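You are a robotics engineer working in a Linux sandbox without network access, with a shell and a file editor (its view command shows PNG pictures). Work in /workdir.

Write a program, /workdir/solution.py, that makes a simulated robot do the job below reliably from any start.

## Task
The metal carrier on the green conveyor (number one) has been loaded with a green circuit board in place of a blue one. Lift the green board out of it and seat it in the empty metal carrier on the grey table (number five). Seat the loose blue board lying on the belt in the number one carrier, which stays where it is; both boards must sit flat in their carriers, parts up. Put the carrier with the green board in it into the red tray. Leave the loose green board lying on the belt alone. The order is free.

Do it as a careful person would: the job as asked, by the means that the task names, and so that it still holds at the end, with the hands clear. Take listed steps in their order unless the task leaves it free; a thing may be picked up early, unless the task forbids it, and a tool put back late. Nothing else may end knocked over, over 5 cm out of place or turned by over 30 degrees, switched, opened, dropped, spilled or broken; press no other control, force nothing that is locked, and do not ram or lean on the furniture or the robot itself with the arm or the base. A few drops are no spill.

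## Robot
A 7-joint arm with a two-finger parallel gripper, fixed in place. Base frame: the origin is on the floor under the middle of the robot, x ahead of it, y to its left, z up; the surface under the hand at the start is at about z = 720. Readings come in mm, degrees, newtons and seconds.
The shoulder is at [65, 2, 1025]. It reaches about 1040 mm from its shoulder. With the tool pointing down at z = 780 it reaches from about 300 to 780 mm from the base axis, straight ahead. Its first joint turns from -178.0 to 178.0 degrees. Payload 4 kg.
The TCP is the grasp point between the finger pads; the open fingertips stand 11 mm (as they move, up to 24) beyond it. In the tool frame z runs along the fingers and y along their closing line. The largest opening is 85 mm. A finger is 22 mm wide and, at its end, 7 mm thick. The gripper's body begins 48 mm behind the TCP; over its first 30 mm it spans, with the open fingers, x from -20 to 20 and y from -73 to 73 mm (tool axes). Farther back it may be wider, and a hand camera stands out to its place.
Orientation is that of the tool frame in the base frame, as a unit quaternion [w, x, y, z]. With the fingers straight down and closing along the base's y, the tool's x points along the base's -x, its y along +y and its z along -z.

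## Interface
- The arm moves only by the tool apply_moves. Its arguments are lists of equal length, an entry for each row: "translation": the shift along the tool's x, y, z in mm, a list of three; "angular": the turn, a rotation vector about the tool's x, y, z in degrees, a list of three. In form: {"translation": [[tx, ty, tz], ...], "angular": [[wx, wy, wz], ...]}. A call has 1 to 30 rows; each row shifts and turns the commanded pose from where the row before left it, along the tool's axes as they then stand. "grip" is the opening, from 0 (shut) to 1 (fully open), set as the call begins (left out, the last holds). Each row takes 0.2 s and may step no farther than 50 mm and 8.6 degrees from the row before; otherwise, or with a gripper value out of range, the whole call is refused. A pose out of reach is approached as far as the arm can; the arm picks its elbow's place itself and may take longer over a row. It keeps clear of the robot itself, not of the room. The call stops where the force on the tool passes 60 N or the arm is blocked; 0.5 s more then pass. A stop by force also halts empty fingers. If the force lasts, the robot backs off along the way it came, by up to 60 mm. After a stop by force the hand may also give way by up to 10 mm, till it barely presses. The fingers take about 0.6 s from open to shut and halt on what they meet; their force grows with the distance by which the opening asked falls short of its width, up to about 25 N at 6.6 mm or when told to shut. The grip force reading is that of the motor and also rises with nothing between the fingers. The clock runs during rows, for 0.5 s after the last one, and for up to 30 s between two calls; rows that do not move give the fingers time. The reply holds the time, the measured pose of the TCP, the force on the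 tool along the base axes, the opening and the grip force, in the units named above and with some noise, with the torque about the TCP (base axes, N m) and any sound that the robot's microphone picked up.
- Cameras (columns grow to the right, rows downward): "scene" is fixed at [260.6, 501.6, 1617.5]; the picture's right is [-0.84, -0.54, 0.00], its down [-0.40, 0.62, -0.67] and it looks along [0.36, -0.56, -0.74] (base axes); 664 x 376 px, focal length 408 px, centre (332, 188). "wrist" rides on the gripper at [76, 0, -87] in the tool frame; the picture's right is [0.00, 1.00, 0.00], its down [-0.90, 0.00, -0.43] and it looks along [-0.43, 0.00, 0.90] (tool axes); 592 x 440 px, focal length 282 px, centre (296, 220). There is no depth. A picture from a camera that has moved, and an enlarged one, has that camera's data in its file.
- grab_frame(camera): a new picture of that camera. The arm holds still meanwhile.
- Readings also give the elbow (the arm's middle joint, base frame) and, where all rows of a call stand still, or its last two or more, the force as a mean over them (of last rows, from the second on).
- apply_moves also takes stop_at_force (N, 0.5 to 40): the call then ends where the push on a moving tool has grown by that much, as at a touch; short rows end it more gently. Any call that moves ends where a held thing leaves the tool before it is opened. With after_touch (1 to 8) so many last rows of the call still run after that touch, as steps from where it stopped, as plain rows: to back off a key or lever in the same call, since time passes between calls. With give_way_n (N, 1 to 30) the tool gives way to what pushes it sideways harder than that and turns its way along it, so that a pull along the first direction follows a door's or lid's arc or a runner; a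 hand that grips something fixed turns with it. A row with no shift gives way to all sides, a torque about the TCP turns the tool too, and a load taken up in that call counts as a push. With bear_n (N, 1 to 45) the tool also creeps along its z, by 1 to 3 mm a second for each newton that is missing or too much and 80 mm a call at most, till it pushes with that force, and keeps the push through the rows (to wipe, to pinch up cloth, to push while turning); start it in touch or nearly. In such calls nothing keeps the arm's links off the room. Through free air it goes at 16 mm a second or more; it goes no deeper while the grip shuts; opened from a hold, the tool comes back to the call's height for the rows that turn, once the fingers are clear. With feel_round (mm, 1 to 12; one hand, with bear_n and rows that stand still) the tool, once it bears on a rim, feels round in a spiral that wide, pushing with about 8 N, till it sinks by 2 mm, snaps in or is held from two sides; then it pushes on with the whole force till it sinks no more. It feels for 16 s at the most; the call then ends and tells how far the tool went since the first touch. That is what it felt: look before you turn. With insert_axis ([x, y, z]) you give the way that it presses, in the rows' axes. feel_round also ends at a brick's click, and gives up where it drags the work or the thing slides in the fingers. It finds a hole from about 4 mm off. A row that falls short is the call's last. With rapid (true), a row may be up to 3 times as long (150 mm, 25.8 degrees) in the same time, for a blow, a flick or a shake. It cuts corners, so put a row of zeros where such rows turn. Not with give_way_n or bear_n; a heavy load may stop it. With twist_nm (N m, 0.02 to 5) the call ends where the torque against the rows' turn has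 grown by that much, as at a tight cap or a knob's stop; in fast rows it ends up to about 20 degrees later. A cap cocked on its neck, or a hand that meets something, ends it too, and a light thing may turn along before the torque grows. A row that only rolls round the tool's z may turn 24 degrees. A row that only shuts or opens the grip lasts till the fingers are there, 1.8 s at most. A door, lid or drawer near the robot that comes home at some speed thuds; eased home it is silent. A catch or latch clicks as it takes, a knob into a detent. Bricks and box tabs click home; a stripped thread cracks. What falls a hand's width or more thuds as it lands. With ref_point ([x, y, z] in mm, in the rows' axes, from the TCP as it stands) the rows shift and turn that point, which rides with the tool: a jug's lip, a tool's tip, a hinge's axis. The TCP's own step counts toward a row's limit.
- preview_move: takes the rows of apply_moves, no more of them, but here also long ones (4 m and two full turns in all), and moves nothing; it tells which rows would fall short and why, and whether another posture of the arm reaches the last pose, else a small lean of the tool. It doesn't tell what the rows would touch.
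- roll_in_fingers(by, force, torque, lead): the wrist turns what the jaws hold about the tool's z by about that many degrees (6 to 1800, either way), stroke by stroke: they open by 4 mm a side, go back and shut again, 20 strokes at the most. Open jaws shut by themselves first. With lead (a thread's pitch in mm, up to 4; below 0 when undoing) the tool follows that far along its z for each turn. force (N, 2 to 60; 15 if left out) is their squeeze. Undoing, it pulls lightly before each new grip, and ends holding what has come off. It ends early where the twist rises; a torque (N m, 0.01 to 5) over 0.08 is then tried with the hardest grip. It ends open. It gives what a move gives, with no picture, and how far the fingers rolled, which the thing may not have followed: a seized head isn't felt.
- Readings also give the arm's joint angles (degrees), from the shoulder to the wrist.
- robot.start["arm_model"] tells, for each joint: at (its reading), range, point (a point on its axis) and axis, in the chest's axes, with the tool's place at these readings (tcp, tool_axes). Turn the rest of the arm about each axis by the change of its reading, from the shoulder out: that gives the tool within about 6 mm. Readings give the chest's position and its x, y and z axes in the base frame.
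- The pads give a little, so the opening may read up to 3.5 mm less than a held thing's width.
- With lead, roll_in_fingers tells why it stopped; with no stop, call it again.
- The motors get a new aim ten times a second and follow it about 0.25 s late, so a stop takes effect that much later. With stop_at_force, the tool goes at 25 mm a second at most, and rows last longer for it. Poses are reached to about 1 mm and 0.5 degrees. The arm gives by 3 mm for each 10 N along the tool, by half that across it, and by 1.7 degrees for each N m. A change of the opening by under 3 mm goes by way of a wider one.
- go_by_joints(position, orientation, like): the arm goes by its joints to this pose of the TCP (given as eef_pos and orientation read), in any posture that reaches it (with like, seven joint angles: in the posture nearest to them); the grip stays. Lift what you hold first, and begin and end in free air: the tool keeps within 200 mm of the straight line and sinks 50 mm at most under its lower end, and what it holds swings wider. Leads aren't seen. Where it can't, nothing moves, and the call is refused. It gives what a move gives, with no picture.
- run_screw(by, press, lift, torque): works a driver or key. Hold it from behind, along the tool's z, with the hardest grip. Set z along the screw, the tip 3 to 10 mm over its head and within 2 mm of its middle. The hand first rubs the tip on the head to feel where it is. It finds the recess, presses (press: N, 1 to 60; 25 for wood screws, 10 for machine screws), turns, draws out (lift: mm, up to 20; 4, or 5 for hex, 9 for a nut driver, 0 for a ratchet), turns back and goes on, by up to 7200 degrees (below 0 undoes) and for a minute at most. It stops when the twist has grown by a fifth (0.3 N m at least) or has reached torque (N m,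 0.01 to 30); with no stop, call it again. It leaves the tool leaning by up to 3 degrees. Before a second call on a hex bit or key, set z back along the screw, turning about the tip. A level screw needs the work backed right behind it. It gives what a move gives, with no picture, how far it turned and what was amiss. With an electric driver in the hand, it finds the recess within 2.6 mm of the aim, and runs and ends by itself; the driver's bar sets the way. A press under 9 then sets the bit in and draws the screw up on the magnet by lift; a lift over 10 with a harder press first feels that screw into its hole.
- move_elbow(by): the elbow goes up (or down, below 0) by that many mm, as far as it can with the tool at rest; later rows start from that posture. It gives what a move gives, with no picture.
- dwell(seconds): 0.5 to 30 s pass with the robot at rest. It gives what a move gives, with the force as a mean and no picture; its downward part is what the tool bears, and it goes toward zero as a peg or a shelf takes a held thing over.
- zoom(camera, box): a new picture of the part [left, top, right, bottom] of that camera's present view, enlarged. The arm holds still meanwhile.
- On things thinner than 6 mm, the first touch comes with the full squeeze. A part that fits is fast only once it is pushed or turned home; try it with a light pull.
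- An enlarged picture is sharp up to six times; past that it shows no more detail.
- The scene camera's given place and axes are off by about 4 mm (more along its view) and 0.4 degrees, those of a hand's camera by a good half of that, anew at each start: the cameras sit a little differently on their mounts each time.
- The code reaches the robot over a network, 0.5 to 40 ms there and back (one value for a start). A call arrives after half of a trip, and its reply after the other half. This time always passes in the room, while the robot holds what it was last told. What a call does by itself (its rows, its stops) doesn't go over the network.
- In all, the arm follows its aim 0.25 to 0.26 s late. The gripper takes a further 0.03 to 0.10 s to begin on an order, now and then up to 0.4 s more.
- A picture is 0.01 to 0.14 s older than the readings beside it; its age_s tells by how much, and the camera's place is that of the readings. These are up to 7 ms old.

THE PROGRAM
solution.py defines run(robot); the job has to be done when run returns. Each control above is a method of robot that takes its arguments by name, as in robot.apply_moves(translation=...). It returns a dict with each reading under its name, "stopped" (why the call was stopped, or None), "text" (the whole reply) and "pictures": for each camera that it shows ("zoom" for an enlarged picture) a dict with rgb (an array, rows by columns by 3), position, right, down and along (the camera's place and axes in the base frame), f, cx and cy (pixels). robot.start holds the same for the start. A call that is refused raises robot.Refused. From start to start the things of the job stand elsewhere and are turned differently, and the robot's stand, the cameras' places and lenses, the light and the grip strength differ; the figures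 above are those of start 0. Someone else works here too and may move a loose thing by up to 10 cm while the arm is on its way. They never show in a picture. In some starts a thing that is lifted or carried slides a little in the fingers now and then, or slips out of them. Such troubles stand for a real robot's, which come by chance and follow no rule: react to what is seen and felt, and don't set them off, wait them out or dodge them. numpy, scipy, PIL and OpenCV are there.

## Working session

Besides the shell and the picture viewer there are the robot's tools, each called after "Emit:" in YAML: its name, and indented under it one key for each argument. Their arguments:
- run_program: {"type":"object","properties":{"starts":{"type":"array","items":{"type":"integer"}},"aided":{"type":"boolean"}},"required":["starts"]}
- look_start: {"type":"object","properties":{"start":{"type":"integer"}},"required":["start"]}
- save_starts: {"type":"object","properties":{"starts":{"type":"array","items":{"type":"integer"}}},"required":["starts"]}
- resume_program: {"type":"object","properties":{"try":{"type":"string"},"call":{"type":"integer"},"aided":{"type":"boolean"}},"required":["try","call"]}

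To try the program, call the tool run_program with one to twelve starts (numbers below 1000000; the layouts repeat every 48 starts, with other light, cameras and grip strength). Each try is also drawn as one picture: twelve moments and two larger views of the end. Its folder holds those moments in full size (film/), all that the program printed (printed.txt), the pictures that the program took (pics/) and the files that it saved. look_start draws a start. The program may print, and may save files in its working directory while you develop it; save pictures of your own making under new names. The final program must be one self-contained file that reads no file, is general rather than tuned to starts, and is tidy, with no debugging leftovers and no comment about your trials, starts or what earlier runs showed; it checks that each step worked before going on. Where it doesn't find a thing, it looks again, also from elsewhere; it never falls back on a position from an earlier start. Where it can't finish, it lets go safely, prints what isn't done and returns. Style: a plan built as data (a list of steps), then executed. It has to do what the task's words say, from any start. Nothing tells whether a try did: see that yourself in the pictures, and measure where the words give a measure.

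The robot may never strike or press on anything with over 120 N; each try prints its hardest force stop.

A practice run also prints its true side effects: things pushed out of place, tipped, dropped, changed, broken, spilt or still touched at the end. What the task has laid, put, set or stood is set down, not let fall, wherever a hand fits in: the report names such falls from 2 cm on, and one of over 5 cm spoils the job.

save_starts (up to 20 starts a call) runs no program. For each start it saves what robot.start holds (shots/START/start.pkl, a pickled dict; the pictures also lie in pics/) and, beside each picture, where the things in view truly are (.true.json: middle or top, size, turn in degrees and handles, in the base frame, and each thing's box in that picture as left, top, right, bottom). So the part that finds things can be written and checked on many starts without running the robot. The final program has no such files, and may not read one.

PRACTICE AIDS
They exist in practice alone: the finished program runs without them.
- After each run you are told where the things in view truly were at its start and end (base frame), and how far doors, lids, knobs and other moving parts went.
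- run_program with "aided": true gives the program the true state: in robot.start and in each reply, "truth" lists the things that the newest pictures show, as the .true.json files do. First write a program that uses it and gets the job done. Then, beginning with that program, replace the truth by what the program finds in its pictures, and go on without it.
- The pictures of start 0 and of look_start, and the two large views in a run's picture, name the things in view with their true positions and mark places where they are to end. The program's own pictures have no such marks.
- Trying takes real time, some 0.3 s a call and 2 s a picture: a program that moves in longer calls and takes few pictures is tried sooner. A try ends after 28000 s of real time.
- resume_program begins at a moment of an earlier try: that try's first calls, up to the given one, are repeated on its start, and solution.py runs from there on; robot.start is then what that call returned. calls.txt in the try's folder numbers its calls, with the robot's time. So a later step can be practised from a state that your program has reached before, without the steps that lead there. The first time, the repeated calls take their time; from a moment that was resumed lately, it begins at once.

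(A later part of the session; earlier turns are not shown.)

```bash
cd /workdir; cat > lg.sh <<'E'
#!/bin/bash
# condensed log
f=$(ls -d runs/$1*)/printed.txt
sed -e "s/{'stop_at_force': \([0-9]*\)}/s\1/; s/{'grip': \([0-9.]\{1,4\}\)[0-9]*}/G\1/; s/stopped in row \([0-9]*\): the force on the tool changed.*/TOUCH\1/; s/, /,/g; s/^ *//" $f | sed -n "${2:-1},${3:-9999}p"
E
chmod +x lg.sh; ./lg.sh 010 | grep -v "^#\|^L\|^sweep\|INHAND"; ./lg.sh 010 1 110 | cut -c1-130
```

```text
find the cell
find the parts
calibrate the hand camera
MOUNT [-0.84  0.5   0.41] [ 0.08 -0.07  0.01]
seat the green board in carrier five
PICK green w54 m1.00 at (853.3 -169.1 873.0 y-89.9 t0.0) tool (851.5 -169.6 900.5 y-179.9 t25.0)
put carrier five into the red tray
PICK five w68 m1.00 at (488.1 -101.3 720.0 y8.6 t0.0) tool (488.1 -101.3 745.1 y98.6 t0.0)
make room round carrier five
PICK five w68 m1.00 at (503.1 -456.8 728.3 y138.7 t2.3) tool (502.3 -457.5 753.3 y-131.3 t2.3)
did not work: carrier five lies elsewhere than planned
make room round carrier five
PICK five w68 m1.00 at (501.6 -459.5 723.0 y138.3 t0.0) tool (501.6 -459.5 748.1 y-131.7 t0.0)
seat the green board in carrier five
PICK green w54 m1.00 at (502.1 -459.4 747.0 y-41.5 t0.0) tool (503.6 -458.5 774.5 y48.5 t25.0)
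did not work: the green board lies elsewhere than planned
make room round carrier five
PICK five w68 m1.00 at (448.8 -309.6 720.0 y-30.3 t0.0) tool (448.8 -309.6 745.1 y59.7 t0.0)
seat the green board in carrier five
PICK green w54 m1.00 at (449.2 -310.1 743.0 y-30.1 t0.0) tool (450.5 -308.8 770.5 y59.9 t25.0)
did not work: the green board lies elsewhere than planned
make room round carrier five
PICK five w68 m1.00 at (497.3 -185.2 720.0 y-29.9 t0.0) tool (497.3 -185.2 745.1 y60.1 t0.0)
seat the green board in carrier five
PICK green w54 m1.00 at (497.7 -185.6 743.0 y-29.7 t0.0) tool (497.3 -187.3 770.5 y-119.7 t25.0)
did not work: the green board lies elsewhere than planned
make room round carrier five
PICK five w68 m1.00 at (446.4 -286.1 720.0 y-30.0 t0.0) tool (446.4 -286.1 745.1 y60.0 t0.0)
seat the green board in carrier five
PICK green w54 m1.00 at (446.7 -286.4 743.0 y-29.8 t0.0) tool (448.0 -285.2 770.5 y60.2 t25.0)
did not work: the green board lies elsewhere than planned
seat the green board in carrier five
PICK green w54 m1.00 at (497.2 -187.1 743.0 y-29.3 t0.0) tool (496.8 -188.8 770.5 y-119.3 t25.0)
put carrier five into the red tray
PICK five w68 m1.00 at (497.3 -186.8 720.0 y-29.4 t0.0) tool (497.3 -186.8 745.1 y60.6 t0.0)
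did not work: carrier five lies elsewhere than planned
put carrier five into the red tray
PICK five w68 m1.00 at (494.9 -191.4 720.0 y-29.3 t0.0) tool (494.9 -191.4 745.1 y60.7 t0.0)
did not work: something is in the way
put carrier five into the red tray
seat the green board in carrier five
PICK green w54 m1.00 at (498.4 -464.3 746.9 y138.6 t0.1) tool (499.1 -462.6 774.4 y48.6 t25.0)
seat the blue board in carrier one
PICK blue w54 m1.00 at (826.0 122.8 851.0 y-72.6 t0.0) tool (824.5 121.8 878.5 y-162.6 t25.0)
did not work: the blue board slipped out of the fingers
seat the blue board in carrier one
PICK blue w54 m1.00 at (824.9 117.0 960.4 y-72.5 t0.0) tool (823.4 116.0 987.9 y-162.5 t25.0)
did not work: the blue board lies elsewhere than planned
seat the blue board in carrier one
PICK blue w54 m1.00 at (826.4 126.4 851.0 y-71.4 t0.0) tool (825.0 125.4 878.5 y-161.4 t25.0)
inspect the work
cpu 80
find the cell
#1 t6 n0  [466.4,-63.9,1070.4] F[-0.3,0.3,-1.1] g85.0 q[38,15,62,92,-16,77,26]  
find the parts
#2 t10 n14  [485.4,-263.0,1017.1] F[-0.3,1.2,0.2] g85.0 q[0,31,55,82,-30,77,57]  
sweep 68 720.0 ['0.58(488.6 -102.3 720.0 y6.9 t0.0)','0.38(541.4 -94.3 720.0 y6.9 t0.0)','0.37(483.8 -31.9 720.0 y0.0 t0.0)']
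L1 carrier q0.87 (487.7 -101.9 719.7 y8.6 t0.1) from (488.6 -102.3 720.0 y6.9 t0.0) s3.6
sweep 160 720.0 ['0.98(503.0 -458.9 720.0 y58.2 t0.0)','0.53(525.5 -413.9 720.0 y0.0 t0.0)','0.49(525.5 -101.4 720.0 y0.0 t0.0)']
L2 tray q0.73 (501.7 -461.0 720.0 y58.2 t0.0) from (503.0 -458.9 720.0 y58.2 t0.0) s1.8
#6 t14 n17  [755.1,-314.1,1048.1] F[-0.4,-0.4,0.3] g85.0 q[-19,54,44,30,-52,82,39]  
sweep 62 851.0 ['0.30(833.1 -498.3 851.0 y-81.8 t0.0)','0.21(854.4 -160.8 851.0 y-90.0 t0.0)','0.18(924.4 -498.3 851.0 y0.0 t0.0)'
sweep 62 873.0 ['0.41(853.0 -169.6 873.0 y-90.0 t0.0)','0.17(846.7 -228.4 873.0 y90.0 t0.0)','0.15(911.7 -180.9 873.0 y65.5 t0.0)'
L3 board q0.79 (852.9 -170.3 873.1 y-89.9 t0.2) from (853.0 -169.6 873.0 y-90.0 t0.0) s3.3
L4 board q0.77 (832.3 -497.4 852.2 y-82.0 t0.2) from (833.1 -498.3 851.0 y-81.8 t0.0) s3.1
#10 t26 n19  [755.4,36.4,1047.6] F[0.2,-0.1,0.3] g85.0 q[28,43,55,61,-42,66,20]  
sweep 62 851.0 ['0.37(825.9 122.6 851.0 y-73.6 t0.0)','0.18(862.1 -188.6 851.0 y-87.3 t0.0)','0.17(868.4 -124.9 851.0 y-90.0 t0.0)
sweep 62 873.0 ['0.37(853.2 -171.0 873.0 y-90.0 t0.0)','0.17(870.7 -111.0 873.0 y-90.0 t0.0)','0.17(912.0 7.8 873.0 y0.0 t0.0)']
L5 board q0.81 (825.9 122.7 851.5 y-72.5 t0.2) from (825.9 122.6 851.0 y-73.6 t0.0) s3.0
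calibrate the hand camera
#13 t38 n18  [822.0,-188.3,956.6] F[0.8,-0.1,0.0] g85.0 q[-14,61,36,35,-58,76,65]  
L6 board q0.85 (853.9 -170.0 873.3 y-89.9 t0.2) from (853.0 -170.2 873.0 y-90.0 t0.0) s2.8
#15 t41 n12  [815.8,-162.5,956.4] F[0.3,0.4,-0.1] g85.0 q[8,54,52,58,-53,55,27]  
L7 board q0.88 (853.3 -170.1 873.6 y-89.9 t0.1) from (853.0 -170.2 873.0 y-90.0 t0.0) s3.0
#17 t44 n12  [831.5,-140.9,957.0] F[0.0,-0.2,0.8] g85.0 q[14,66,69,36,-43,72,-34]  
L8 board q0.85 (852.5 -169.9 873.4 y-89.9 t0.2) from (853.0 -170.2 873.0 y-90.0 t0.0) s2.9
MOUNT [-0.84  0.5   0.41] [ 0.08 -0.07  0.01]
seat the green board in carrier five
PICK green w54 m1.00 at (853.3 -169.1 873.0 y-89.9 t0.0) tool (851.5 -169.6 900.5 y-179.9 t25.0)
#19 t46 n3 G1.0 [831.5,-140.9,957.1] F[0.6,0.3,0.0] g85.0 q[14,66,69,36,-43,72,-34]  
#20 t49 n14  [825.0,-170.3,961.2] F[0.4,0.7,0.4] g85.0 q[-1,59,49,41,-54,71,32]  
L9 board q0.87 (853.3 -169.1 872.9 y-89.9 t0.0) from (853.3 -169.1 873.0 y-89.9 t0.0) s3.2
#22 t50 n3 G0.8 [825.0,-170.2,961.3] F[0.3,-0.8,0.3] g68.1 q[-1,59,49,41,-54,71,32]  
#23 t52 n6  [850.5,-169.2,936.8] F[-0.4,0.6,0.8] g68.1 q[-3,64,48,33,-54,70,29]  
#24 t54 n8 s5 [851.7,-169.3,912.0] F[0.5,0.3,-0.1] g68.1 q[-3,64,47,36,-54,67,31]  
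#25 t56 n4 s5 [851.7,-170.2,899.4] F[-0.2,1.2,-0.1] g68.1 q[-2,65,46,37,-54,66,32]  
#26 t56 n1 s5 [851.7,-170.5,900.7] F[0.1,0.2,-0.1] g68.1 q[-3,65,47,36,-54,67,32]  
#27 t57 n1 s5 [851.3,-168.8,901.4] F[0.8,0.5,1.4] g68.1 q[-2,65,46,38,-54,66,32]  
#28 t58 n1 s5 [851.9,-170.4,900.3] F[-0.1,0.8,-0.2] g68.1 q[-3,65,46,37,-54,66,32]  
#29 t58 n1 s5 [851.5,-169.5,900.3] F[-0.3,0.9,-0.4] g68.1 q[-2,65,46,38,-54,66,32]  
#30 t60 n3 G0.0 [851.5,-169.7,900.7] F[-0.1,-0.5,0.3] g53.6 q[-2,65,46,38,-54,66,32]  
#31 t62 n7  [851.0,-169.3,910.3] F[-0.6,-0.6,-0.5] g53.6 q[-3,64,46,37,-54,67,31]  
#32 t68 n30  [517.5,-7.6,949.9] F[-0.5,0.3,0.0] g53.6 q[64,53,91,102,-38,63,-39]  
#33 t72 n17  [470.0,16.3,857.9] F[1.0,0.3,-0.3] g53.6 q[67,63,87,112,-47,60,-47]  
L10 carrier q0.91 (488.4 -101.5 719.7 y8.5 t0.1) from (487.8 -102.1 720.0 y8.5 t0.0) s2.9
#35 t76 n17  [485.9,-100.7,794.1] F[0.0,0.0,-0.3] g53.6 q[48,64,75,116,-58,44,-29]  
L11 board q0.81 (486.9 -101.9 762.3 y-171.3 t1.8) from (486.8 -102.4 766.4 y-171.3 t0.1) s3.1
INHAND True [-0.17 -0.51 -4.12] [-1.86  0.3  -0.03]
#37 t78 n5 s5 [488.9,-98.3,781.0] F[0.3,-0.3,-0.5] g53.6 q[49,67,74,115,-59,43,-31]  
#38 t78 n1 s5 [487.4,-98.0,779.9] F[0.3,-0.1,-0.8] g53.6 q[49,66,74,116,-60,42,-30]  
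#39 t79 n1 s5 [487.2,-100.1,781.1] F[-1.3,-0.6,0.0] g53.6 q[49,66,74,116,-59,42,-30]  
#40 t80 n1 s5 [486.6,-99.2,779.3] F[0.4,0.2,0.3] g53.6 q[49,67,74,115,-59,42,-30]  
#41 t80 n1 s5 [488.0,-99.5,780.3] F[0.7,-0.7,0.3] g53.6 q[49,66,74,115,-59,43,-31]  
L12 board q0.81 (488.7 -101.8 748.4 y-171.8 t0.2) from (489.0 -101.7 748.5 y-171.9 t0.1) s3.9
INHAND True [ 0.28  0.06 -0.13] [-0.11 -0.05  0.03]
L13 rim q0.81 (487.9 -101.2 720.0 y8.6 t0.0) from (488.4 -101.4 720.0 y8.5 t0.0) s3.3
#43 t81 n1 s5 [486.6,-99.1,779.0] F[0.8,0.8,-0.3] g53.6 q[49,66,74,116,-60,42,-30]  
#44 t82 n1 s5 [486.6,-99.1,780.0] F[0.0,-0.5,-0.1] g53.6 q[49,66,74,116,-60,42,-30]  
#45 t83 n1 s5 [487.5,-98.8,778.9] F[-0.3,0.6,-0.6] g53.6 q[49,67,74,115,-59,42,-31]  
#46 t85 n14 s3 [487.3,-98.8,774.9] F[0.0,-0.3,0.1] g53.6 q[49,67,73,116,-60,41,-30] TOUCH11
#47 t87 n3 G0.79 [487.4,-98.8,774.9] F[-0.2,-0.3,0.4] g67.4 q[49,67,73,116,-60,41,-30]  
#48 t89 n10  [487.6,-98.2,808.4] F[0.3,-1.0,-0.1] g67.4 q[50,64,77,115,-55,45,-32]  
#49 t91 n5  [482.0,-69.6,825.8] F[1.2,-0.1,-0.3] g67.4 q[55,63,80,115,-52,48,-37]  
L14 rim q0.83 (488.0 -101.2 720.4 y8.6 t0.5) from (487.9 -101.2 720.0 y8.6 t0.0) s2.9
L15 board q0.82 (487.7 -101.2 742.9 y-171.3 t0.1) from (488.1 -101.3 743.0 y8.6 t0.0) s3.7
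put carrier five into the red tray
PICK five w68 m1.00 at (488.1 -101.3 720.0 y8.6 t0.0) tool (488.1 -101.3 745.1 y98.6 t0.0)
#52 t93 n3 G1.0 [482.0,-69.6,825.8] F[0.7,-0.2,-0.5] g85.3 q[55,63,80,115,-52,48,-37]  
#53 t95 n9  [487.8,-108.4,830.2] F[-0.4,-0.3,0.9] g85.3 q[26,51,68,107,-54,63,-18]  
L16 rim q0.85 (488.1 -100.8 719.6 y8.5 t0.2) from (488.1 -101.3 720.0 y8.6 t0.0) s3.0
#55 t96 n3 G0.96 [487.8,-108.4,830.2] F[-0.4,0.7,0.4] g82.4 q[26,51,68,107,-54,63,-18]  
#56 t98 n6  [488.3,-99.7,780.0] F[0.6,0.5,0.3] g82.4 q[25,55,64,109,-60,58,-15]  
#57 t100 n8 s5 [488.3,-102.4,756.2] F[-0.6,-0.7,-0.4] g82.4 q[24,58,62,109,-64,56,-12]  
#58 t101 n1 s5 [488.1,-100.4,757.7] F[0.3,-0.8,0.0] g82.4 q[24,58,62,109,-64,57,-13]  
#59 t102 n4 s5 [488.5,-100.2,744.5] F[-0.1,-0.7,0.2] g82.4 q[24,59,61,110,-65,55,-12]  
#60 t103 n1 s5 [488.2,-101.4,745.1] F[0.4,-0.2,-1.1] g82.4 q[23,59,61,109,-65,56,-12]  
#61 t104 n3 G0.0 [488.0,-101.5,745.2] F[0.6,0.4,0.1] g68.1 q[23,59,61,109,-65,56,-12]  
#62 t106 n7  [488.2,-101.8,755.7] F[-0.1,0.3,-0.6] g68.1 q[24,58,62,109,-63,57,-13]  
#63 t113 n30  [484.9,-151.9,1030.2] F[0.1,-0.9,-2.0] g68.1 q[24,34,75,85,-33,86,-13]  
#64 t119 n28  [468.4,-498.8,1028.3] F[-0.3,0.2,-1.5] g68.1 q[-42,54,38,28,-31,103,108]  
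L17 tray q0.98 (501.5 -458.9 720.0 y58.2 t0.0) from (501.7 -461.0 720.0 y58.2 t0.0) s1.8
#66 t125 n26  [500.9,-459.3,794.2] F[-0.5,0.4,-1.6] g68.1 q[-31,61,36,61,-33,67,113]  
L18 rim q0.38 (499.2 -447.7 769.4 y139.1 t7.3) from (500.4 -459.7 769.0 y138.2 t0.4) s3.2
L19 rim q0.27 (496.7 -449.8 769.2 y138.9 t5.5) from (498.4 -462.0 769.3 y138.2 t7.3) s3.1
L20 rim q0.28 (496.7 -449.5 769.7 y134.4 t7.5) from (502.4 -457.4 769.1 y138.3 t6.7) s3.1
L21 rim q0.41 (497.8 -454.3 774.6 y135.0 t22.2) from (496.4 -464.2 769.9 y138.1 t14.3) s3.2
L22 rim q0.30 (490.8 -456.2 767.4 y133.6 t13.4) from (504.5 -455.1 769.6 y138.3 t13.7) s3.0
INHAND False [-0.  0.  0.] [-0.  0. -0.]
#68 t126 n2 s5 [501.9,-458.8,787.1] F[0.2,0.0,-0.7] g68.1 q[-31,62,36,60,-33,67,113]  
#69 t129 n10 s5 [503.3,-458.4,757.0] F[0.5,-0.7,-1.7] g68.1 q[-31,64,36,62,-36,64,114]  
#70 t131 n18 s3 [502.1,-459.1,754.1] F[1.0,-0.2,0.9] g68.1 q[-31,64,36,62,-36,64,114] TOUCH8
#71 t132 n3 G0.89 [502.1,-459.1,754.2] F[0.6,0.2,-0.9] g76.4 q[-31,64,36,62,-36,64,114]  
#72 t135 n10  [503.0,-458.6,789.8] F[-0.2,0.6,0.3] g76.4 q[-31,61,36,61,-34,67,113]  
#73 t136 n6  [506.6,-453.8,838.5] F[-0.2,0.7,-0.2] g76.4 q[-31,58,36,59,-32,72,111]  
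L23 rim q0.62 (503.1 -456.8 728.3 y138.7 t2.3) from (501.7 -459.3 728.9 y138.2 t0.2) s3.1
L24 board q0.84 (502.1 -459.4 747.0 y-41.5 t0.0) from (502.4 -457.4 751.2 y138.7 t2.3) s3.7
make room round carrier five
PICK five w68 m1.00 at (503.1 -456.8 728.3 y138.7 t2.3) tool (502.3 -457.5 753.3 y-131.3 t2.3)
#76 t140 n3 G1.0 [506.6,-453.9,838.5] F[-0.3,-0.4,0.5] g85.2 q[-31,58,36,59,-32,72,111]  
#77 t141 n4  [505.4,-456.3,838.4] F[0.7,0.2,-0.5] g85.2 q[-33,58,35,57,-33,73,112]  
L25 carrier q0.76 (502.1 -459.2 724.4 y138.3 t0.2) from (503.1 -456.8 728.3 y138.7 t2.3) s3.0
did not work: carrier five lies elsewhere than planned
make room round carrier five
PICK five w68 m1.00 at (501.6 -459.5 723.0 y138.3 t0.0) tool (501.6 -459.5 748.1 y-131.7 t0.0)
#79 t143 n3 G1.0 [505.4,-456.2,838.4] F[0.0,-0.7,-1.1] g85.2 q[-33,58,35,57,-33,73,112]  
#80 t145 n4  [506.2,-455.6,832.1] F[-0.5,-0.5,-0.2] g85.2 q[-31,59,37,58,-33,72,112]  
L26 carrier q0.78 (502.0 -459.1 724.2 y138.3 t0.3) from (501.6 -459.5 723.0 y138.3 t0.0) s3.1
#82 t146 n3 G0.96 [506.2,-455.6,832.1] F[0.5,0.4,-0.4] g82.3 q[-31,59,37,58,-33,72,112]  
#83 t148 n6  [501.6,-459.4,783.0] F[-0.4,-0.2,0.5] g82.3 q[-32,62,35,60,-34,67,113]  
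#84 t150 n8 s5 [502.1,-459.2,760.1] F[0.4,-0.1,0.1] g82.3 q[-32,64,34,61,-34,65,114]  
#85 t151 n4 s5 [502.1,-460.8,748.4] F[0.3,0.6,0.3] g82.3 q[-32,65,36,61,-36,64,114]  
#86 t152 n1 s5 [501.7,-458.1,748.1] F[0.3,0.3,0.7] g82.3 q[-32,65,35,61,-36,64,114]  
```

```bash
cd /workdir; ls; wc -l src/*; cat src/a_geo.py src/b_models.py
```

```text
build.py
bviews.pkl
clamp.py
dev.py
geom1.py
geom2.py
hmap.npz
lg.sh
lib0.py
lines.py
m.py
mont.py
ov.py
pics
runs
sh.py
shots
solution.py
src
start0
sweep.py
t1.py
t2.py
t3.py
t4.py
t5.py
tab.py
tab2.py
tools.py
v
   71 src/a_geo.py
   57 src/b_models.py
  113 src/c_cell.py
  147 src/d_vision.py
   49 src/e_marks.py
  108 src/f_arm.py
  503 src/g_job.py
   71 src/h_plan.py
   46 src/z_dev.py
 1165 total
import itertools
from collections import namedtuple
from functools import lru_cache

import cv2
import numpy as np
from scipy import fft
from scipy.optimize import least_squares
from scipy.spatial.transform import Rotation

# ---------------------------------------------------------------- poses (4 x 4, mm and degrees)


def shift(x=0.0, y=0.0, z=0.0):
    pose = np.eye(4)
    pose[:3, 3] = x, y, z
    return pose


def turn(x=0.0, y=0.0, z=0.0):
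    pose = np.eye(4)
    pose[:3, :3] = cv2.Rodrigues(np.radians([x, y, z], dtype=float))[0]
    return pose


def flat(x, y, z, yaw):
    return shift(x, y, z) @ turn(z=yaw)


def inv(pose):
    return np.linalg.inv(pose)


def put(pose, points):
    return np.asarray(points, float) @ pose[:3, :3].T + pose[:3, 3]


def angle_of(vector):
    return np.degrees(np.arctan2(vector[1], vector[0]))


def yaw_of(pose):
    return angle_of(pose[:2, 1]) - 90


def tilt_of(pose):
    return np.degrees(np.arccos(min(1.0, abs(pose[2, 2]))))


def wrap(angle, period=360):
    return (angle + period / 2) % period - period / 2


def twist(pose):
    return Rotation.from_matrix(pose[:3, :3]).as_rotvec(degrees=True)


def apart(a, b):
    return np.linalg.norm(a[:2, 3] - b[:2, 3])


def between(a, b, share):
    pose = a @ turn(*(share * twist(inv(a) @ b)))
    pose[:3, 3] = a[:3, 3] + share * (b[:3, 3] - a[:3, 3])
    return pose


def cuboid(x, y, z):
    return np.array(list(itertools.product(x, y, z)), float)


# ---------------------------------------------------------------- the parts
# A part's frame lies in the middle of its underside. An edge is a row of: a point, the normal
# towards the brighter side, and the direction from which the edge can be seen.

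UP = np.array([0.0, 0.0, 1.0])
Model = namedtuple('Model', 'edges tone signed size period grain likely slack')


def rectangle(x, y, z, sx, sy, bright=1, facing=0, pitch=1.5, corner=0.4):
    rows = []
    for nx, ny, depth, length in (1, 0, sx, sy), (-1, 0, sx, sy), (0, 1, sy, sx), (0, -1, sy, sx):
        half, out = length / 2 - corner, np.array([nx, ny, 0.0])
        for run in np.linspace(-half, half, max(2, round(2 * half / pitch))):
            point = (x, y, z) + out * depth / 2 + (ny * run, nx * run, 0)
            rows.append([*point, *(-bright * out), *(facing * out if facing else UP)])
    return np.array(rows)


def circle(x, y, z, diameter, bright=1, pitch=1.0):
    angles = np.linspace(0, 2 * np.pi, round(np.pi * diameter / pitch), endpoint=False)
    out = np.column_stack([np.cos(angles), np.sin(angles), 0 * angles])
    return np.hstack([(x, y, z) + out * diameter / 2, -bright * out, 0 * out + UP])


def mirrored(x, y):
    return list(itertools.product((-x, x), (-y, y)))


SOCKETS = ([(-23.5, y, 5.8, 9.65) for y in (-31, -19.45, -7.9, 3.6, 17.2, 30.5)]
           + [(24.5, y, 5.8, 22.15) for y in (-22, 1.55, 26)]
           + [(-9.5, 40.1, 9.65, 5.8), (1, 40.1, 9.65, 5.8), (-3, -40, 7.25, 5.8)])
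CHIPS = [(6, 22, 3.9, 10.2), (-5, 13, 3.9, 6.2), (-15, 10, 3.9, 6.2), (9, 10.5, 3.9, 6.2)]
BOARD_EDGES = np.vstack(
    [rectangle(x, y, 11, sx, sy) for x, y, sx, sy in SOCKETS]
    + [rectangle(x, y, 11, sx - 1.6, sy - 1.6, -1) for x, y, sx, sy in SOCKETS]
    + [rectangle(x, y, 3.2, sx, sy, -1) for x, y, sx, sy in CHIPS]
    + [circle(x, y, 1.6, 5.4, pitch=0.6) for x, y in mirrored(27.5, 43.5)]
    + [rectangle(1, -3, 3.2, 9.2, 9.2), circle(12, -37, 11, 13, -1)])
RIM_EDGES = np.vstack([rectangle(x, 0, 26, 2, 100, pitch=2) for x in (-33, 33)]
                      + [rectangle(0, y, 26, 12.8, 2, pitch=0.7) for y in (-49, 49)])
POST_EDGES = np.vstack([circle(x, y, 23, 8) for x, y in mirrored(27, 42)])
TRAY_EDGES = np.vstack([rectangle(0, 0, 34, 159.5, 119, facing=-1, pitch=3, corner=9),
                        rectangle(0, 0, 1, 159, 118, facing=1, pitch=3, corner=9)])

BOARD = Model(BOARD_EDGES, (1, 0, 0), True, (62, 94, 12), 360, grain=1.25, likely=0.15, slack=0.2)
CARRIER = Model(np.vstack([RIM_EDGES, POST_EDGES]), (0.3, 0.4, 0.3), False, (68, 100, 26), 180,
                grain=1.6, likely=0.33, slack=0.25)
RIM = CARRIER._replace(edges=RIM_EDGES)
TRAY = Model(TRAY_EDGES, (1, -0.5, -0.5), True, (160, 120, 35), 180, grain=2.5, likely=0.55, slack=1.2)
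SEAT, TRAY_FLOOR = 23.0, 3.0


def outline(model):
    x, y, z = model.size
    return cuboid((-x / 2, x / 2), (-y / 2, y / 2), (0, z))
```

```bash
cd /workdir; cat src/c_cell.py src/d_vision.py
```

```text
# ---------------------------------------------------------------- the hand (tool frame) and the arm's reach

SHOULDER, WRIST_BACK = np.array([60.0, 0.0, 1025.0]), 309.5
WIDEST, FINGER_HALF = 85.0, 11.0
EYE_TILT = 25.5


def fingertip(opening):
    """How far the fingertips stand beyond the TCP."""
    return np.sqrt(57.15 ** 2 - (opening / 2 - 5) ** 2) - 32.15


def finger_parts(opening):
    inner, tip = opening / 2, fingertip(opening)
    one = [np.vstack([cuboid((-11, 11), (inner, inner + 7), [tip]), cuboid((-11, 11), (inner, inner + 14), [tip - 38])]),
           cuboid((-13, 13), (inner, inner + 31), (tip - 52, tip - 36)),
           np.vstack([cuboid((-19, 19), (inner, inner + 14), [tip - 44]), cuboid((-19, 19), (7, 22), [-76])]),
           np.vstack([cuboid((-13, 13), (inner + 19, inner + 31), [tip - 44]), cuboid((-13, 13), (40, 70), [-80])])]
    palm = np.vstack([cuboid((-16, 16), (-22, 22), [-47]), cuboid((-16, 16), (-42, 42), [-78])])
    return one + [part * (1, -1, 1) for part in one] + [palm]


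BODY_PARTS = [cuboid((-38, 38), (-42, 42), (-135, -98)), cuboid((-52, -29), (-17, 17), (-116, -78)),
              cuboid((64, 102), (-17, 17), (-112, -78)), cuboid((35, 78), (-46, 46), (-160, -135))]


def skin(parts, pitch=9.0):
    """Points over convex parts that are given by their corners."""
    points = np.vstack([np.linspace(a, b, int(np.linalg.norm(a - b) / pitch) + 2)
                        for part in parts for a, b in itertools.combinations(part, 2)])
    return np.vstack([*parts, points[np.unique(points // pitch, axis=0, return_index=True)[1]]])


@lru_cache(maxsize=None)
def hand_points(opening):
    return skin(finger_parts(opening) + BODY_PARTS)


def aimed(heading, lean):
    """Fingers down, leaning towards the heading, with the camera on that side."""
    return turn(z=heading) @ turn(y=-lean) @ turn(x=180)


def wrist_of(tool):
    return tool[:3, 3] - WRIST_BACK * tool[:3, 2] - SHOULDER


def heading_of(tool):
    return angle_of(tool[:2, 1]) + 90


def off_radial(tool):
    return wrap(heading_of(tool) - angle_of(wrist_of(tool)))


def within_reach(tool, near=310.0, far=727.0):
    """The pose, shifted on the level towards or away from the shoulder as far as the arm needs."""
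    wrist = wrist_of(tool)
    out = np.hypot(*wrist[:2])
    fitting = np.clip(out, *np.sqrt(np.maximum(np.square([near, far]) - wrist[2] ** 2, 280 ** 2)))
    return shift(*(wrist[:2] * (fitting / out - 1))) @ tool


def arm_ease(tool):
    """1 where the arm stands at ease, 0 at its limits, less beyond them."""
    stretch = np.linalg.norm(wrist_of(tool))
    return min(1.0, (725 - stretch) / 20, (stretch - 310) / 40, (125 - abs(off_radial(tool))) / 25)


# ---------------------------------------------------------------- the cell
# Its frame lies under the emergency stop, x towards the conveyor. A block is: x, y, its two sizes, yaw, top.

TABLE, BELT, YELLOW_LINE, STOP_CAP = 720.0, 850.0, -154.0, 803.0
ZONES = {TABLE: ((-400, 0), (-820, -50)), BELT: ((165, 335), (-850, 330))}
NEAR_CLAMP = [(123, -530, 66, 70, 45, 892), (157, -559, 38, 46, 0, 880), (145, -475, 48, 104, 0, 864),
              (120, -495, 24, 24, 0, 914), (148, -528, 24, 24, 0, 914)]
FAR_CLAMP = [(372, -228, 66, 70, 45, 892), (324, -202, 42, 46, 0, 880), (358, -273, 88, 96, 0, 864),
             (378, -244, 75, 26, -42, 914), (375, -138, 54, 78, 0, 877)]
FURNITURE = ([(4.5, -459, 8, 750, 0, 822), (-45, 169, 204, 446, 0, 793), (0, 0, 48, 48, 0, 815),
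              (27, -850, 45, 50, 0, 1400), (-190, -875, 410, 60, 0, 1100),
              (98, -100, 78, 1500, 0, 897), (146, -100, 20, 1500, 0, 854), (400, -100, 112, 1500, 0, 854)]
             + [(x, y + along, *rest) for along in (0, 500) for x, y, *rest in NEAR_CLAMP]
             + [(x, y + along, *rest) for along in (0, -500) for x, y, *rest in FAR_CLAMP])


def blocks_at(pose, blocks):
    blocks = np.array(blocks, float)
    blocks[:, :2] = put(pose, blocks[:, :3] * (1, 1, 0))[:, :2]
    blocks[:, 4] += yaw_of(pose)
    blocks[:, 5] += pose[2, 3]
    return blocks


def solid(model):
    x, y, z = model.size
    if model is TRAY:
        return ([(side * (x / 2 - 2), 0, 4, y, 0, z) for side in (-1, 1)]
                + [(0, side * (y / 2 - 2), x, 4, 0, z) for side in (-1, 1)])
    return [(0, 0, x, y, 0, z)]


def clearance(points, blocks, enough=25.0):
    """The least distance from the points to the blocks, counted up to what is enough."""
    least = enough
    for x, y, sx, sy, yaw, top in blocks:
        low = points[points[:, 2] < top + least]
        if len(low):
            local = ((low[:, 0] - x) + 1j * (low[:, 1] - y)) * np.exp(-1j * np.radians(yaw))
            gaps = np.maximum([abs(local.real) - sx / 2, abs(local.imag) - sy / 2, low[:, 2] - top], 0)
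            least = min(least, np.sqrt((gaps ** 2).sum(0).min()))
    return least


# ---------------------------------------------------------------- seeing


class View:
    """A picture, its camera, and what the hand and its load hide of it."""

    def __init__(self, picture, mount=np.eye(4), screens=()):
        self.rgb = np.ascontiguousarray(picture['rgb'], np.uint8)
        self.given = np.eye(4)
        self.given[:3] = np.column_stack([picture[k] for k in ('right', 'down', 'along', 'position')])
        self.pose = self.given @ mount
        self.f, self.centre = picture['f'], np.array([picture['cx'], picture['cy']]) - 0.5
        self.free = np.zeros(self.rgb.shape[:2], np.float32)
        self.free[2:-2, 2:-2] = 1
        self.hide(screens)

    def hide(self, screens):
        for corners in screens:
            cv2.fillConvexPoly(self.free, cv2.convexHull(self.project(corners).astype(np.int32)), 0)

    def project(self, points, camera=None):
        local = put(inv(self.pose if camera is None else camera), points)
        return self.centre + self.f * local[..., :2] / np.maximum(local[..., 2:], 5)

    def ground(self, pixels, z):
        rays = np.insert((np.asarray(pixels) - self.centre) / self.f, 2, 1, axis=-1) @ self.pose[:3, :3].T
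        return self.pose[:3, 3] + rays * (z - self.pose[2, 3]) / rays[..., 2:]

    def scale(self, pose):
        return self.f / max(50.0, (inv(self.pose) @ pose)[2, 3])

    def tone(self, model, blur):
        return cv2.GaussianBlur(self.rgb @ np.float32(model.tone), (0, 0), blur)

    def sample(self, image, pixels):
        where = np.float32(pixels).reshape(len(pixels), -1, 2)
        return cv2.remap(image, where, None, cv2.INTER_LINEAR).reshape(pixels.shape[:-1] + image.shape[2:])

    def shows(self, points):
        return self.sample(self.free, self.project(points)) > 0.99

    def facing(self, model, pose):
        eye = put(inv(pose), self.pose[:3, 3])
        return model.edges[((eye - model.edges[:, :3]) * model.edges[:, 6:]).sum(1) > 0]


def sweep(view, model, guess, reach, swing, grain, allowed=None):
    """Match the model's edges to the picture within reach and swing of a guess; the best poses first."""
    size = fft.next_fast_len(int(2 * (reach + np.hypot(*model.size[:2]) / 2) / grain) + 4)
    axis = (np.arange(size) - size // 2) * grain
    plane = np.dstack([*np.meshgrid(axis, axis), np.zeros((size, size))])
    image = view.tone(model, max(0.4, 0.5 * grain * view.scale(guess)))
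    order = 1 if model.signed else 2
    layers = {}
    for z in np.unique(model.edges[:, 2]):
        pixels = view.project(put(guess, plane + z * UP))
        gy, gx = np.gradient(cv2.GaussianBlur(view.sample(image, pixels), (0, 0), 0.7))
        clear = cv2.erode(view.sample(view.free, pixels), np.ones((3, 3))) > 0.99
        layers[z] = fft.fft2(clear * ((gx + 1j * gy) / np.sqrt(gx ** 2 + gy ** 2 + 9)) ** order)
    best, yaws = np.full((size, size), -1.0), np.zeros((size, size))
    count = int(np.ceil(min(swing, model.period / 2) / (2.2 * grain)))
    for yaw in np.linspace(-1, 1, 2 * count + 1) * min(swing, model.period / 2):
        edges, spin, total = view.facing(model, guess @ turn(z=yaw)), np.exp(1j * np.radians(yaw)), 0
        for z in np.unique(edges[:, 2]):
            layer = edges[edges[:, 2] == z]
            spots = (layer[:, 0] + 1j * layer[:, 1]) * spin / grain
            stamp = np.zeros((size, size), np.complex64)
            np.add.at(stamp, (np.rint(spots.imag).astype(int), np.rint(spots.real).astype(int)),
                      ((layer[:, 3] + 1j * layer[:, 4]) * spin) ** order)
            total = total + layers[z] * fft.fft2(stamp).conj()
        score = fft.ifft2(total).real / len(edges)
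        yaws[score > best] = yaw
        best = np.maximum(best, score)
    best[np.abs(plane).max(-1) > reach] = -1
    if allowed:
        best[~allowed(put(guess, plane))] = -1
    found = []
    while len(found) < 3 and best.max() > 0:
        row, column = np.unravel_index(best.argmax(), best.shape)
        found.append((best[row, column], guess @ flat(axis[column], axis[row], 0, yaws[row, column])))
        best[np.hypot(*np.meshgrid(axis - axis[column], axis - axis[row])) < 50] = -1
    return found


Trace = namedtuple('Trace', 'points pixels normals weights')


def trace(view, model, pose, span):
    """For each edge point in sight, the picture's edge within a span (mm) across it."""
    edges = view.facing(model, pose)
    edges = edges[view.shows(put(pose, edges[:, :3]))]
    if len(edges) < 20:
        return None
    points, normals = edges[:, :3], edges[:, 3:6]
    pixels = view.project(put(pose, points))
    along = view.project(put(pose, points + np.cross(normals, UP))) - pixels
    across = along[:, ::-1] * (1, -1) / np.linalg.norm(along, axis=1, keepdims=True)
    wide = max(1.2, span * view.scale(pose))
    steps = np.arange(-round(2 * wide) - 2, round(2 * wide) + 3) / 2
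    lines = pixels[:, None] + steps[:, None] * across[:, None]
    image = view.tone(model, 0.7)
    slope = view.sample(image, lines + across[:, None] / 2) - view.sample(image, lines - across[:, None] / 2)
    slope = slope if model.signed else np.abs(slope)
    left, middle, right = slope[:, :-2], slope[:, 1:-1], slope[:, 2:]
    merit = np.sqrt(np.maximum(middle, 0)) * ((middle >= left) & (middle > right)) * np.exp(-(steps[1:-1] / wide) ** 2)
    peak = np.arange(len(points)), merit.argmax(1)
    left, middle, right = left[peak], middle[peak], right[peak]
    offset = steps[1:-1][peak[1]] + np.clip((right - left) / np.maximum(2 * middle - left - right, 1e-6), -1, 1) / 4
    weights = (merit[peak] > 0) * middle ** 2 / (middle ** 2 + 16)
    return Trace(points, pixels + offset[:, None] * across, across, weights)


def misfit(view, traced, pose, camera=None):
    return ((view.project(put(pose, traced.points), camera) - traced.pixels) * traced.normals).sum(1)


def nudge(values):
    x, y, yaw, z, roll, pitch = np.pad(values, (0, 6 - len(values)))
    return shift(x, y, z) @ turn(roll, pitch, yaw)


def fit(view, model, pose, freedom=3, spans=(1.5, 1.0, 0.6, 0.5)):
    """Settle a pose on the picture's edges. Gives the share of them that agree, and the pose."""
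    for span in spans:
        traced = trace(view, model, pose, span)
        if traced is None:
            return 0.0, pose
        tight = max(0.4, 0.3 * span * view.scale(pose))
        step = least_squares(lambda v: np.r_[traced.weights * misfit(view, traced, pose @ nudge(v)), 0.3 * v],
                             np.zeros(freedom), loss='cauchy', f_scale=tight, max_nfev=8).x
        pose = pose @ nudge(step)
    close = np.abs(misfit(view, traced, pose)) < max(0.6, model.slack * view.scale(pose))
    return float(np.mean(close * traced.weights)), pose


def locate(view, model, guess, reach, swing, freedom=6):
    """Match coarsely, then finely, then fit. Gives the share of edges that agree, and the pose."""
    for reach, swing, grain in (reach, swing, model.grain), (3 * model.grain, 4, 0.4 * model.grain):
        found = sweep(view, model, guess, reach, swing, grain)
        if not found:
            return 0.0, guess
        guess = found[0][1]
    if model is TRAY:
        return fit(view, model, guess, 3, (5, 3, 3))
    return fit(view, model, guess, freedom)
```

```bash
cd /workdir; cat src/e_marks.py src/f_arm.py
```

```text
def colours(view):
    hue, saturation, value = cv2.cvtColor(view.rgb, cv2.COLOR_RGB2HSV).transpose(2, 0, 1)
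    vivid = (saturation > 95) & (value > 60) & (view.free > 0)
    return vivid & (hue > 17) & (hue < 34), vivid & ((hue < 9) | (hue > 171))


def find_yellow_line(view):
    """A frame that is turned like the cell's and lies right but for its place along the line."""
    points = view.ground(np.argwhere(colours(view)[0])[:, ::-1], TABLE)[:, :2]
    points = points[np.linalg.norm(points, axis=1) < 1000]
    if len(points) < 100:
        return None

    def on_line(angle):
        offsets = points @ (np.cos(angle), np.sin(angle))
        counts, limits = np.histogram(offsets, np.arange(-1000, 1000, 4))
        return np.abs(offsets - limits[np.convolve(counts, np.ones(3), 'same').argmax()] - 2) < 8

    points = points[max(map(on_line, np.radians(np.arange(0, 180, 0.5))), key=np.sum)]
    middle = points.mean(0)
    along, across = np.linalg.svd(points - middle, full_matrices=False)[2]
    if np.ptp(points @ along) < 250:
        return None
    return flat(*middle, 0, angle_of(across * np.sign(across @ middle))) @ shift(-YELLOW_LINE)


def find_cell(view, line):
    """The cell's frame, from the red cap with a yellow collar that stands beside the line."""
    yellow, red = colours(view)
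    count, labels, stats, centres = cv2.connectedComponentsWithStats(np.uint8(red))
    for index in range(1, count):
        spot = view.ground(centres[index], STOP_CAP)
        x, y, _ = put(inv(line), spot)
        area = stats[index, cv2.CC_STAT_AREA] / view.scale(shift(*spot)) ** 2
        if abs(x) < 25 and 900 < area < 2800:
            around = cv2.dilate(np.uint8(labels == index), np.ones((7, 7))) > 0
            if (around & yellow).sum() > 15 and view.free[around].all():
                return line @ shift(0, y)
    return None


def colour_of(view, board):
    """'blue' or 'green', by the bare strips of a board."""
    spots = cuboid(np.linspace(-17, 17, 18), np.linspace(-45, 45, 46), [1.6])
    spots = put(board, spots)
    _, green, blue = view.sample(np.float32(view.rgb), view.project(spots))[view.shows(spots)].T
    return 'blue' if np.percentile(blue - green, 80) > np.percentile(green - blue, 80) else 'green'


# ---------------------------------------------------------------- moving


    """The step did not work, and may be tried anew."""


class Lost(Exception):
    """The step cannot be done."""


def raised(pose, height):
    return shift(z=height) @ pose


def leg(start, goal, pace, reach=True):
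    """Poses from start to goal, easing in and out. The hand turns by way of its outward heading."""
    swing = off_radial(goal) - off_radial(start) + wrap(angle_of(wrist_of(goal)) - angle_of(wrist_of(start)))
    if abs(swing) > 270:
        swing = wrap(swing)
    unswung = goal.copy()
    unswung[:3, :3] = (turn(z=-swing) @ goal)[:3, :3]
    turning = np.hypot(swing, np.linalg.norm(twist(inv(start) @ unswung)))
    rows = int(np.ceil(1.57 * max(np.linalg.norm((goal - start)[:3, 3]) / pace, turning / min(7.5, 2 + pace / 5))))
    poses = []
    for share in (1 - np.cos(np.linspace(0, np.pi, rows + 1)[1:])) / 2:
        pose = between(start, unswung, share)
        pose[:3, :3] = (turn(z=share * swing) @ pose)[:3, :3]
        poses.append(within_reach(pose) if reach else pose)
    return poses


class Arm:
    """The robot's controls, in poses of the base frame."""

    def __init__(self, robot):
        self.robot = robot
        self.note(robot.start)

    def note(self, reply):
        self.tool = shift(*reply['eef_pos'])
        self.tool[:3, :3] = Rotation.from_quat(np.roll(reply['orientation'], -1)).as_matrix()
        self.opening, self.stopped, self.joints = reply['grip_width'], reply['stopped'], reply['joint angles']

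    def follow(self, poses, **options):
        """A row to each pose in turn, till something stops the arm."""
        self.stopped = None
        while poses and not self.stopped:
            last, rows = self.tool, []
            while poses and len(rows) < 30:
                row = inv(last) @ poses[0]
                excess = max(np.linalg.norm(row[:3, 3]) / 48, np.linalg.norm(twist(row)) / 8.3)
                if excess > 1:
                    row = between(np.eye(4), row, 1 / np.ceil(excess))
                else:
                    poses = poses[1:]
                rows.append(row)
                last = last @ row
            self.note(self.robot.apply_moves(translation=[row[:3, 3].tolist() for row in rows],
                                             angular=[twist(row).tolist() for row in rows], **options))
            if not self.stopped and np.linalg.norm((self.tool - last)[:3, 3]) > 25:
                self.stopped = 'the arm fell short'

    def grip(self, opening):
        self.note(self.robot.apply_moves(translation=[[0, 0, 0]] * 3, angular=[[0, 0, 0]] * 3,
                                         grip=float(np.clip(opening / WIDEST, 0, 1))))

    def swing_to(self, tool):
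        """Go by the joints, into the posture with the elbow up and a little to the left."""
        like = [40 - angle_of(tool[:2, 3]), 20, 60, 90, -20, 80, 20]
        orientation = np.roll(Rotation.from_matrix(tool[:3, :3]).as_quat(), 1)
        self.note(self.robot.go_by_joints(position=tool[:3, 3].tolist(), orientation=orientation.tolist(),
                                          like=[float(angle) for angle in like]))


# ---------------------------------------------------------------- ways to hold the parts

Grip = namedtuple('Grip', 'tool width merit')
Target = namedtuple('Target', 'pose merit')
Choice = namedtuple('Choice', 'score grip target')
SPREAD, SLACK = 14, 8


def pinch(x, y, z, heading, lean, width, merit):
    """A grip about a point of a part, with the fingertips' lowest edge at the point's height."""
    sine, cosine = np.sin(np.radians(lean)), np.cos(np.radians(lean))
    ahead = FINGER_HALF * cosine - 3 if lean > 15 else 0
    place = flat(x, y, z + FINGER_HALF * sine, heading) @ shift(ahead)
    return Grip(place @ aimed(0, lean) @ shift(z=-fingertip(width)), width, merit)


BY_ROWS = [pinch(0.5, y, 4.2, heading, lean, 54, 1 - abs(y) / 70 - abs(lean - 25) / 100)
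           for heading in (-90, 90) for lean in range(20, 50, 5) for y in (0, -11, 11, -21, 21)]
BY_END = [pinch(-4.2, 40.1, 4, heading, lean, 6, 0.8 - abs(lean - 25) / 100)
          for heading in (0, 180) for lean in range(25, 55, 5)]
BY_ONE_ROW = [pinch(x, y, 4.2, heading, lean, 6, 0.6 - abs(lean - 25) / 100)
              for heading in (-90, 90) for lean in (25, 35, 45)
              for x, y in ((24.5, -18), (24.5, 1.5), (24.5, 26), (-23.5, -19.5), (-23.5, 3.6), (-23.5, 30.5))]
BY_ROW_ENDS = [pinch(x, y, 4.2, heading, lean, width, 0.5 - abs(lean - 30) / 100)
               for x, y, width, heading, lean in ((-24.5, -0.2, 71, 0, 30), (-22.5, -0.2, 71, 0, 35), (-21, -0.2, 71, 0, 45),
                                                  (26, 2, 70, 180, 40), (24.5, 2, 70, 180, 45), (24, 2, 70, 180, 50),
                                                  (27, 2, 70, 0, 30), (-24, -0.2, 71, 180, 30))]
BY_WALLS = [pinch(0, y, 8, heading, lean, 68, 1 - abs(y) / 50 - lean / 150)
            for heading in (-90, 90) for lean in (0, 12, 25) for y in (0, -15, 15, -28, 28)]
BY_ONE_WALL = [pinch(x, y, 10, heading, lean, 2, 0.5 - abs(y) / 150 - lean / 150)
               for heading in (-90, 90) for lean in (0, 25) for x in (-33, 33) for y in (0, -18, 18)]
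```

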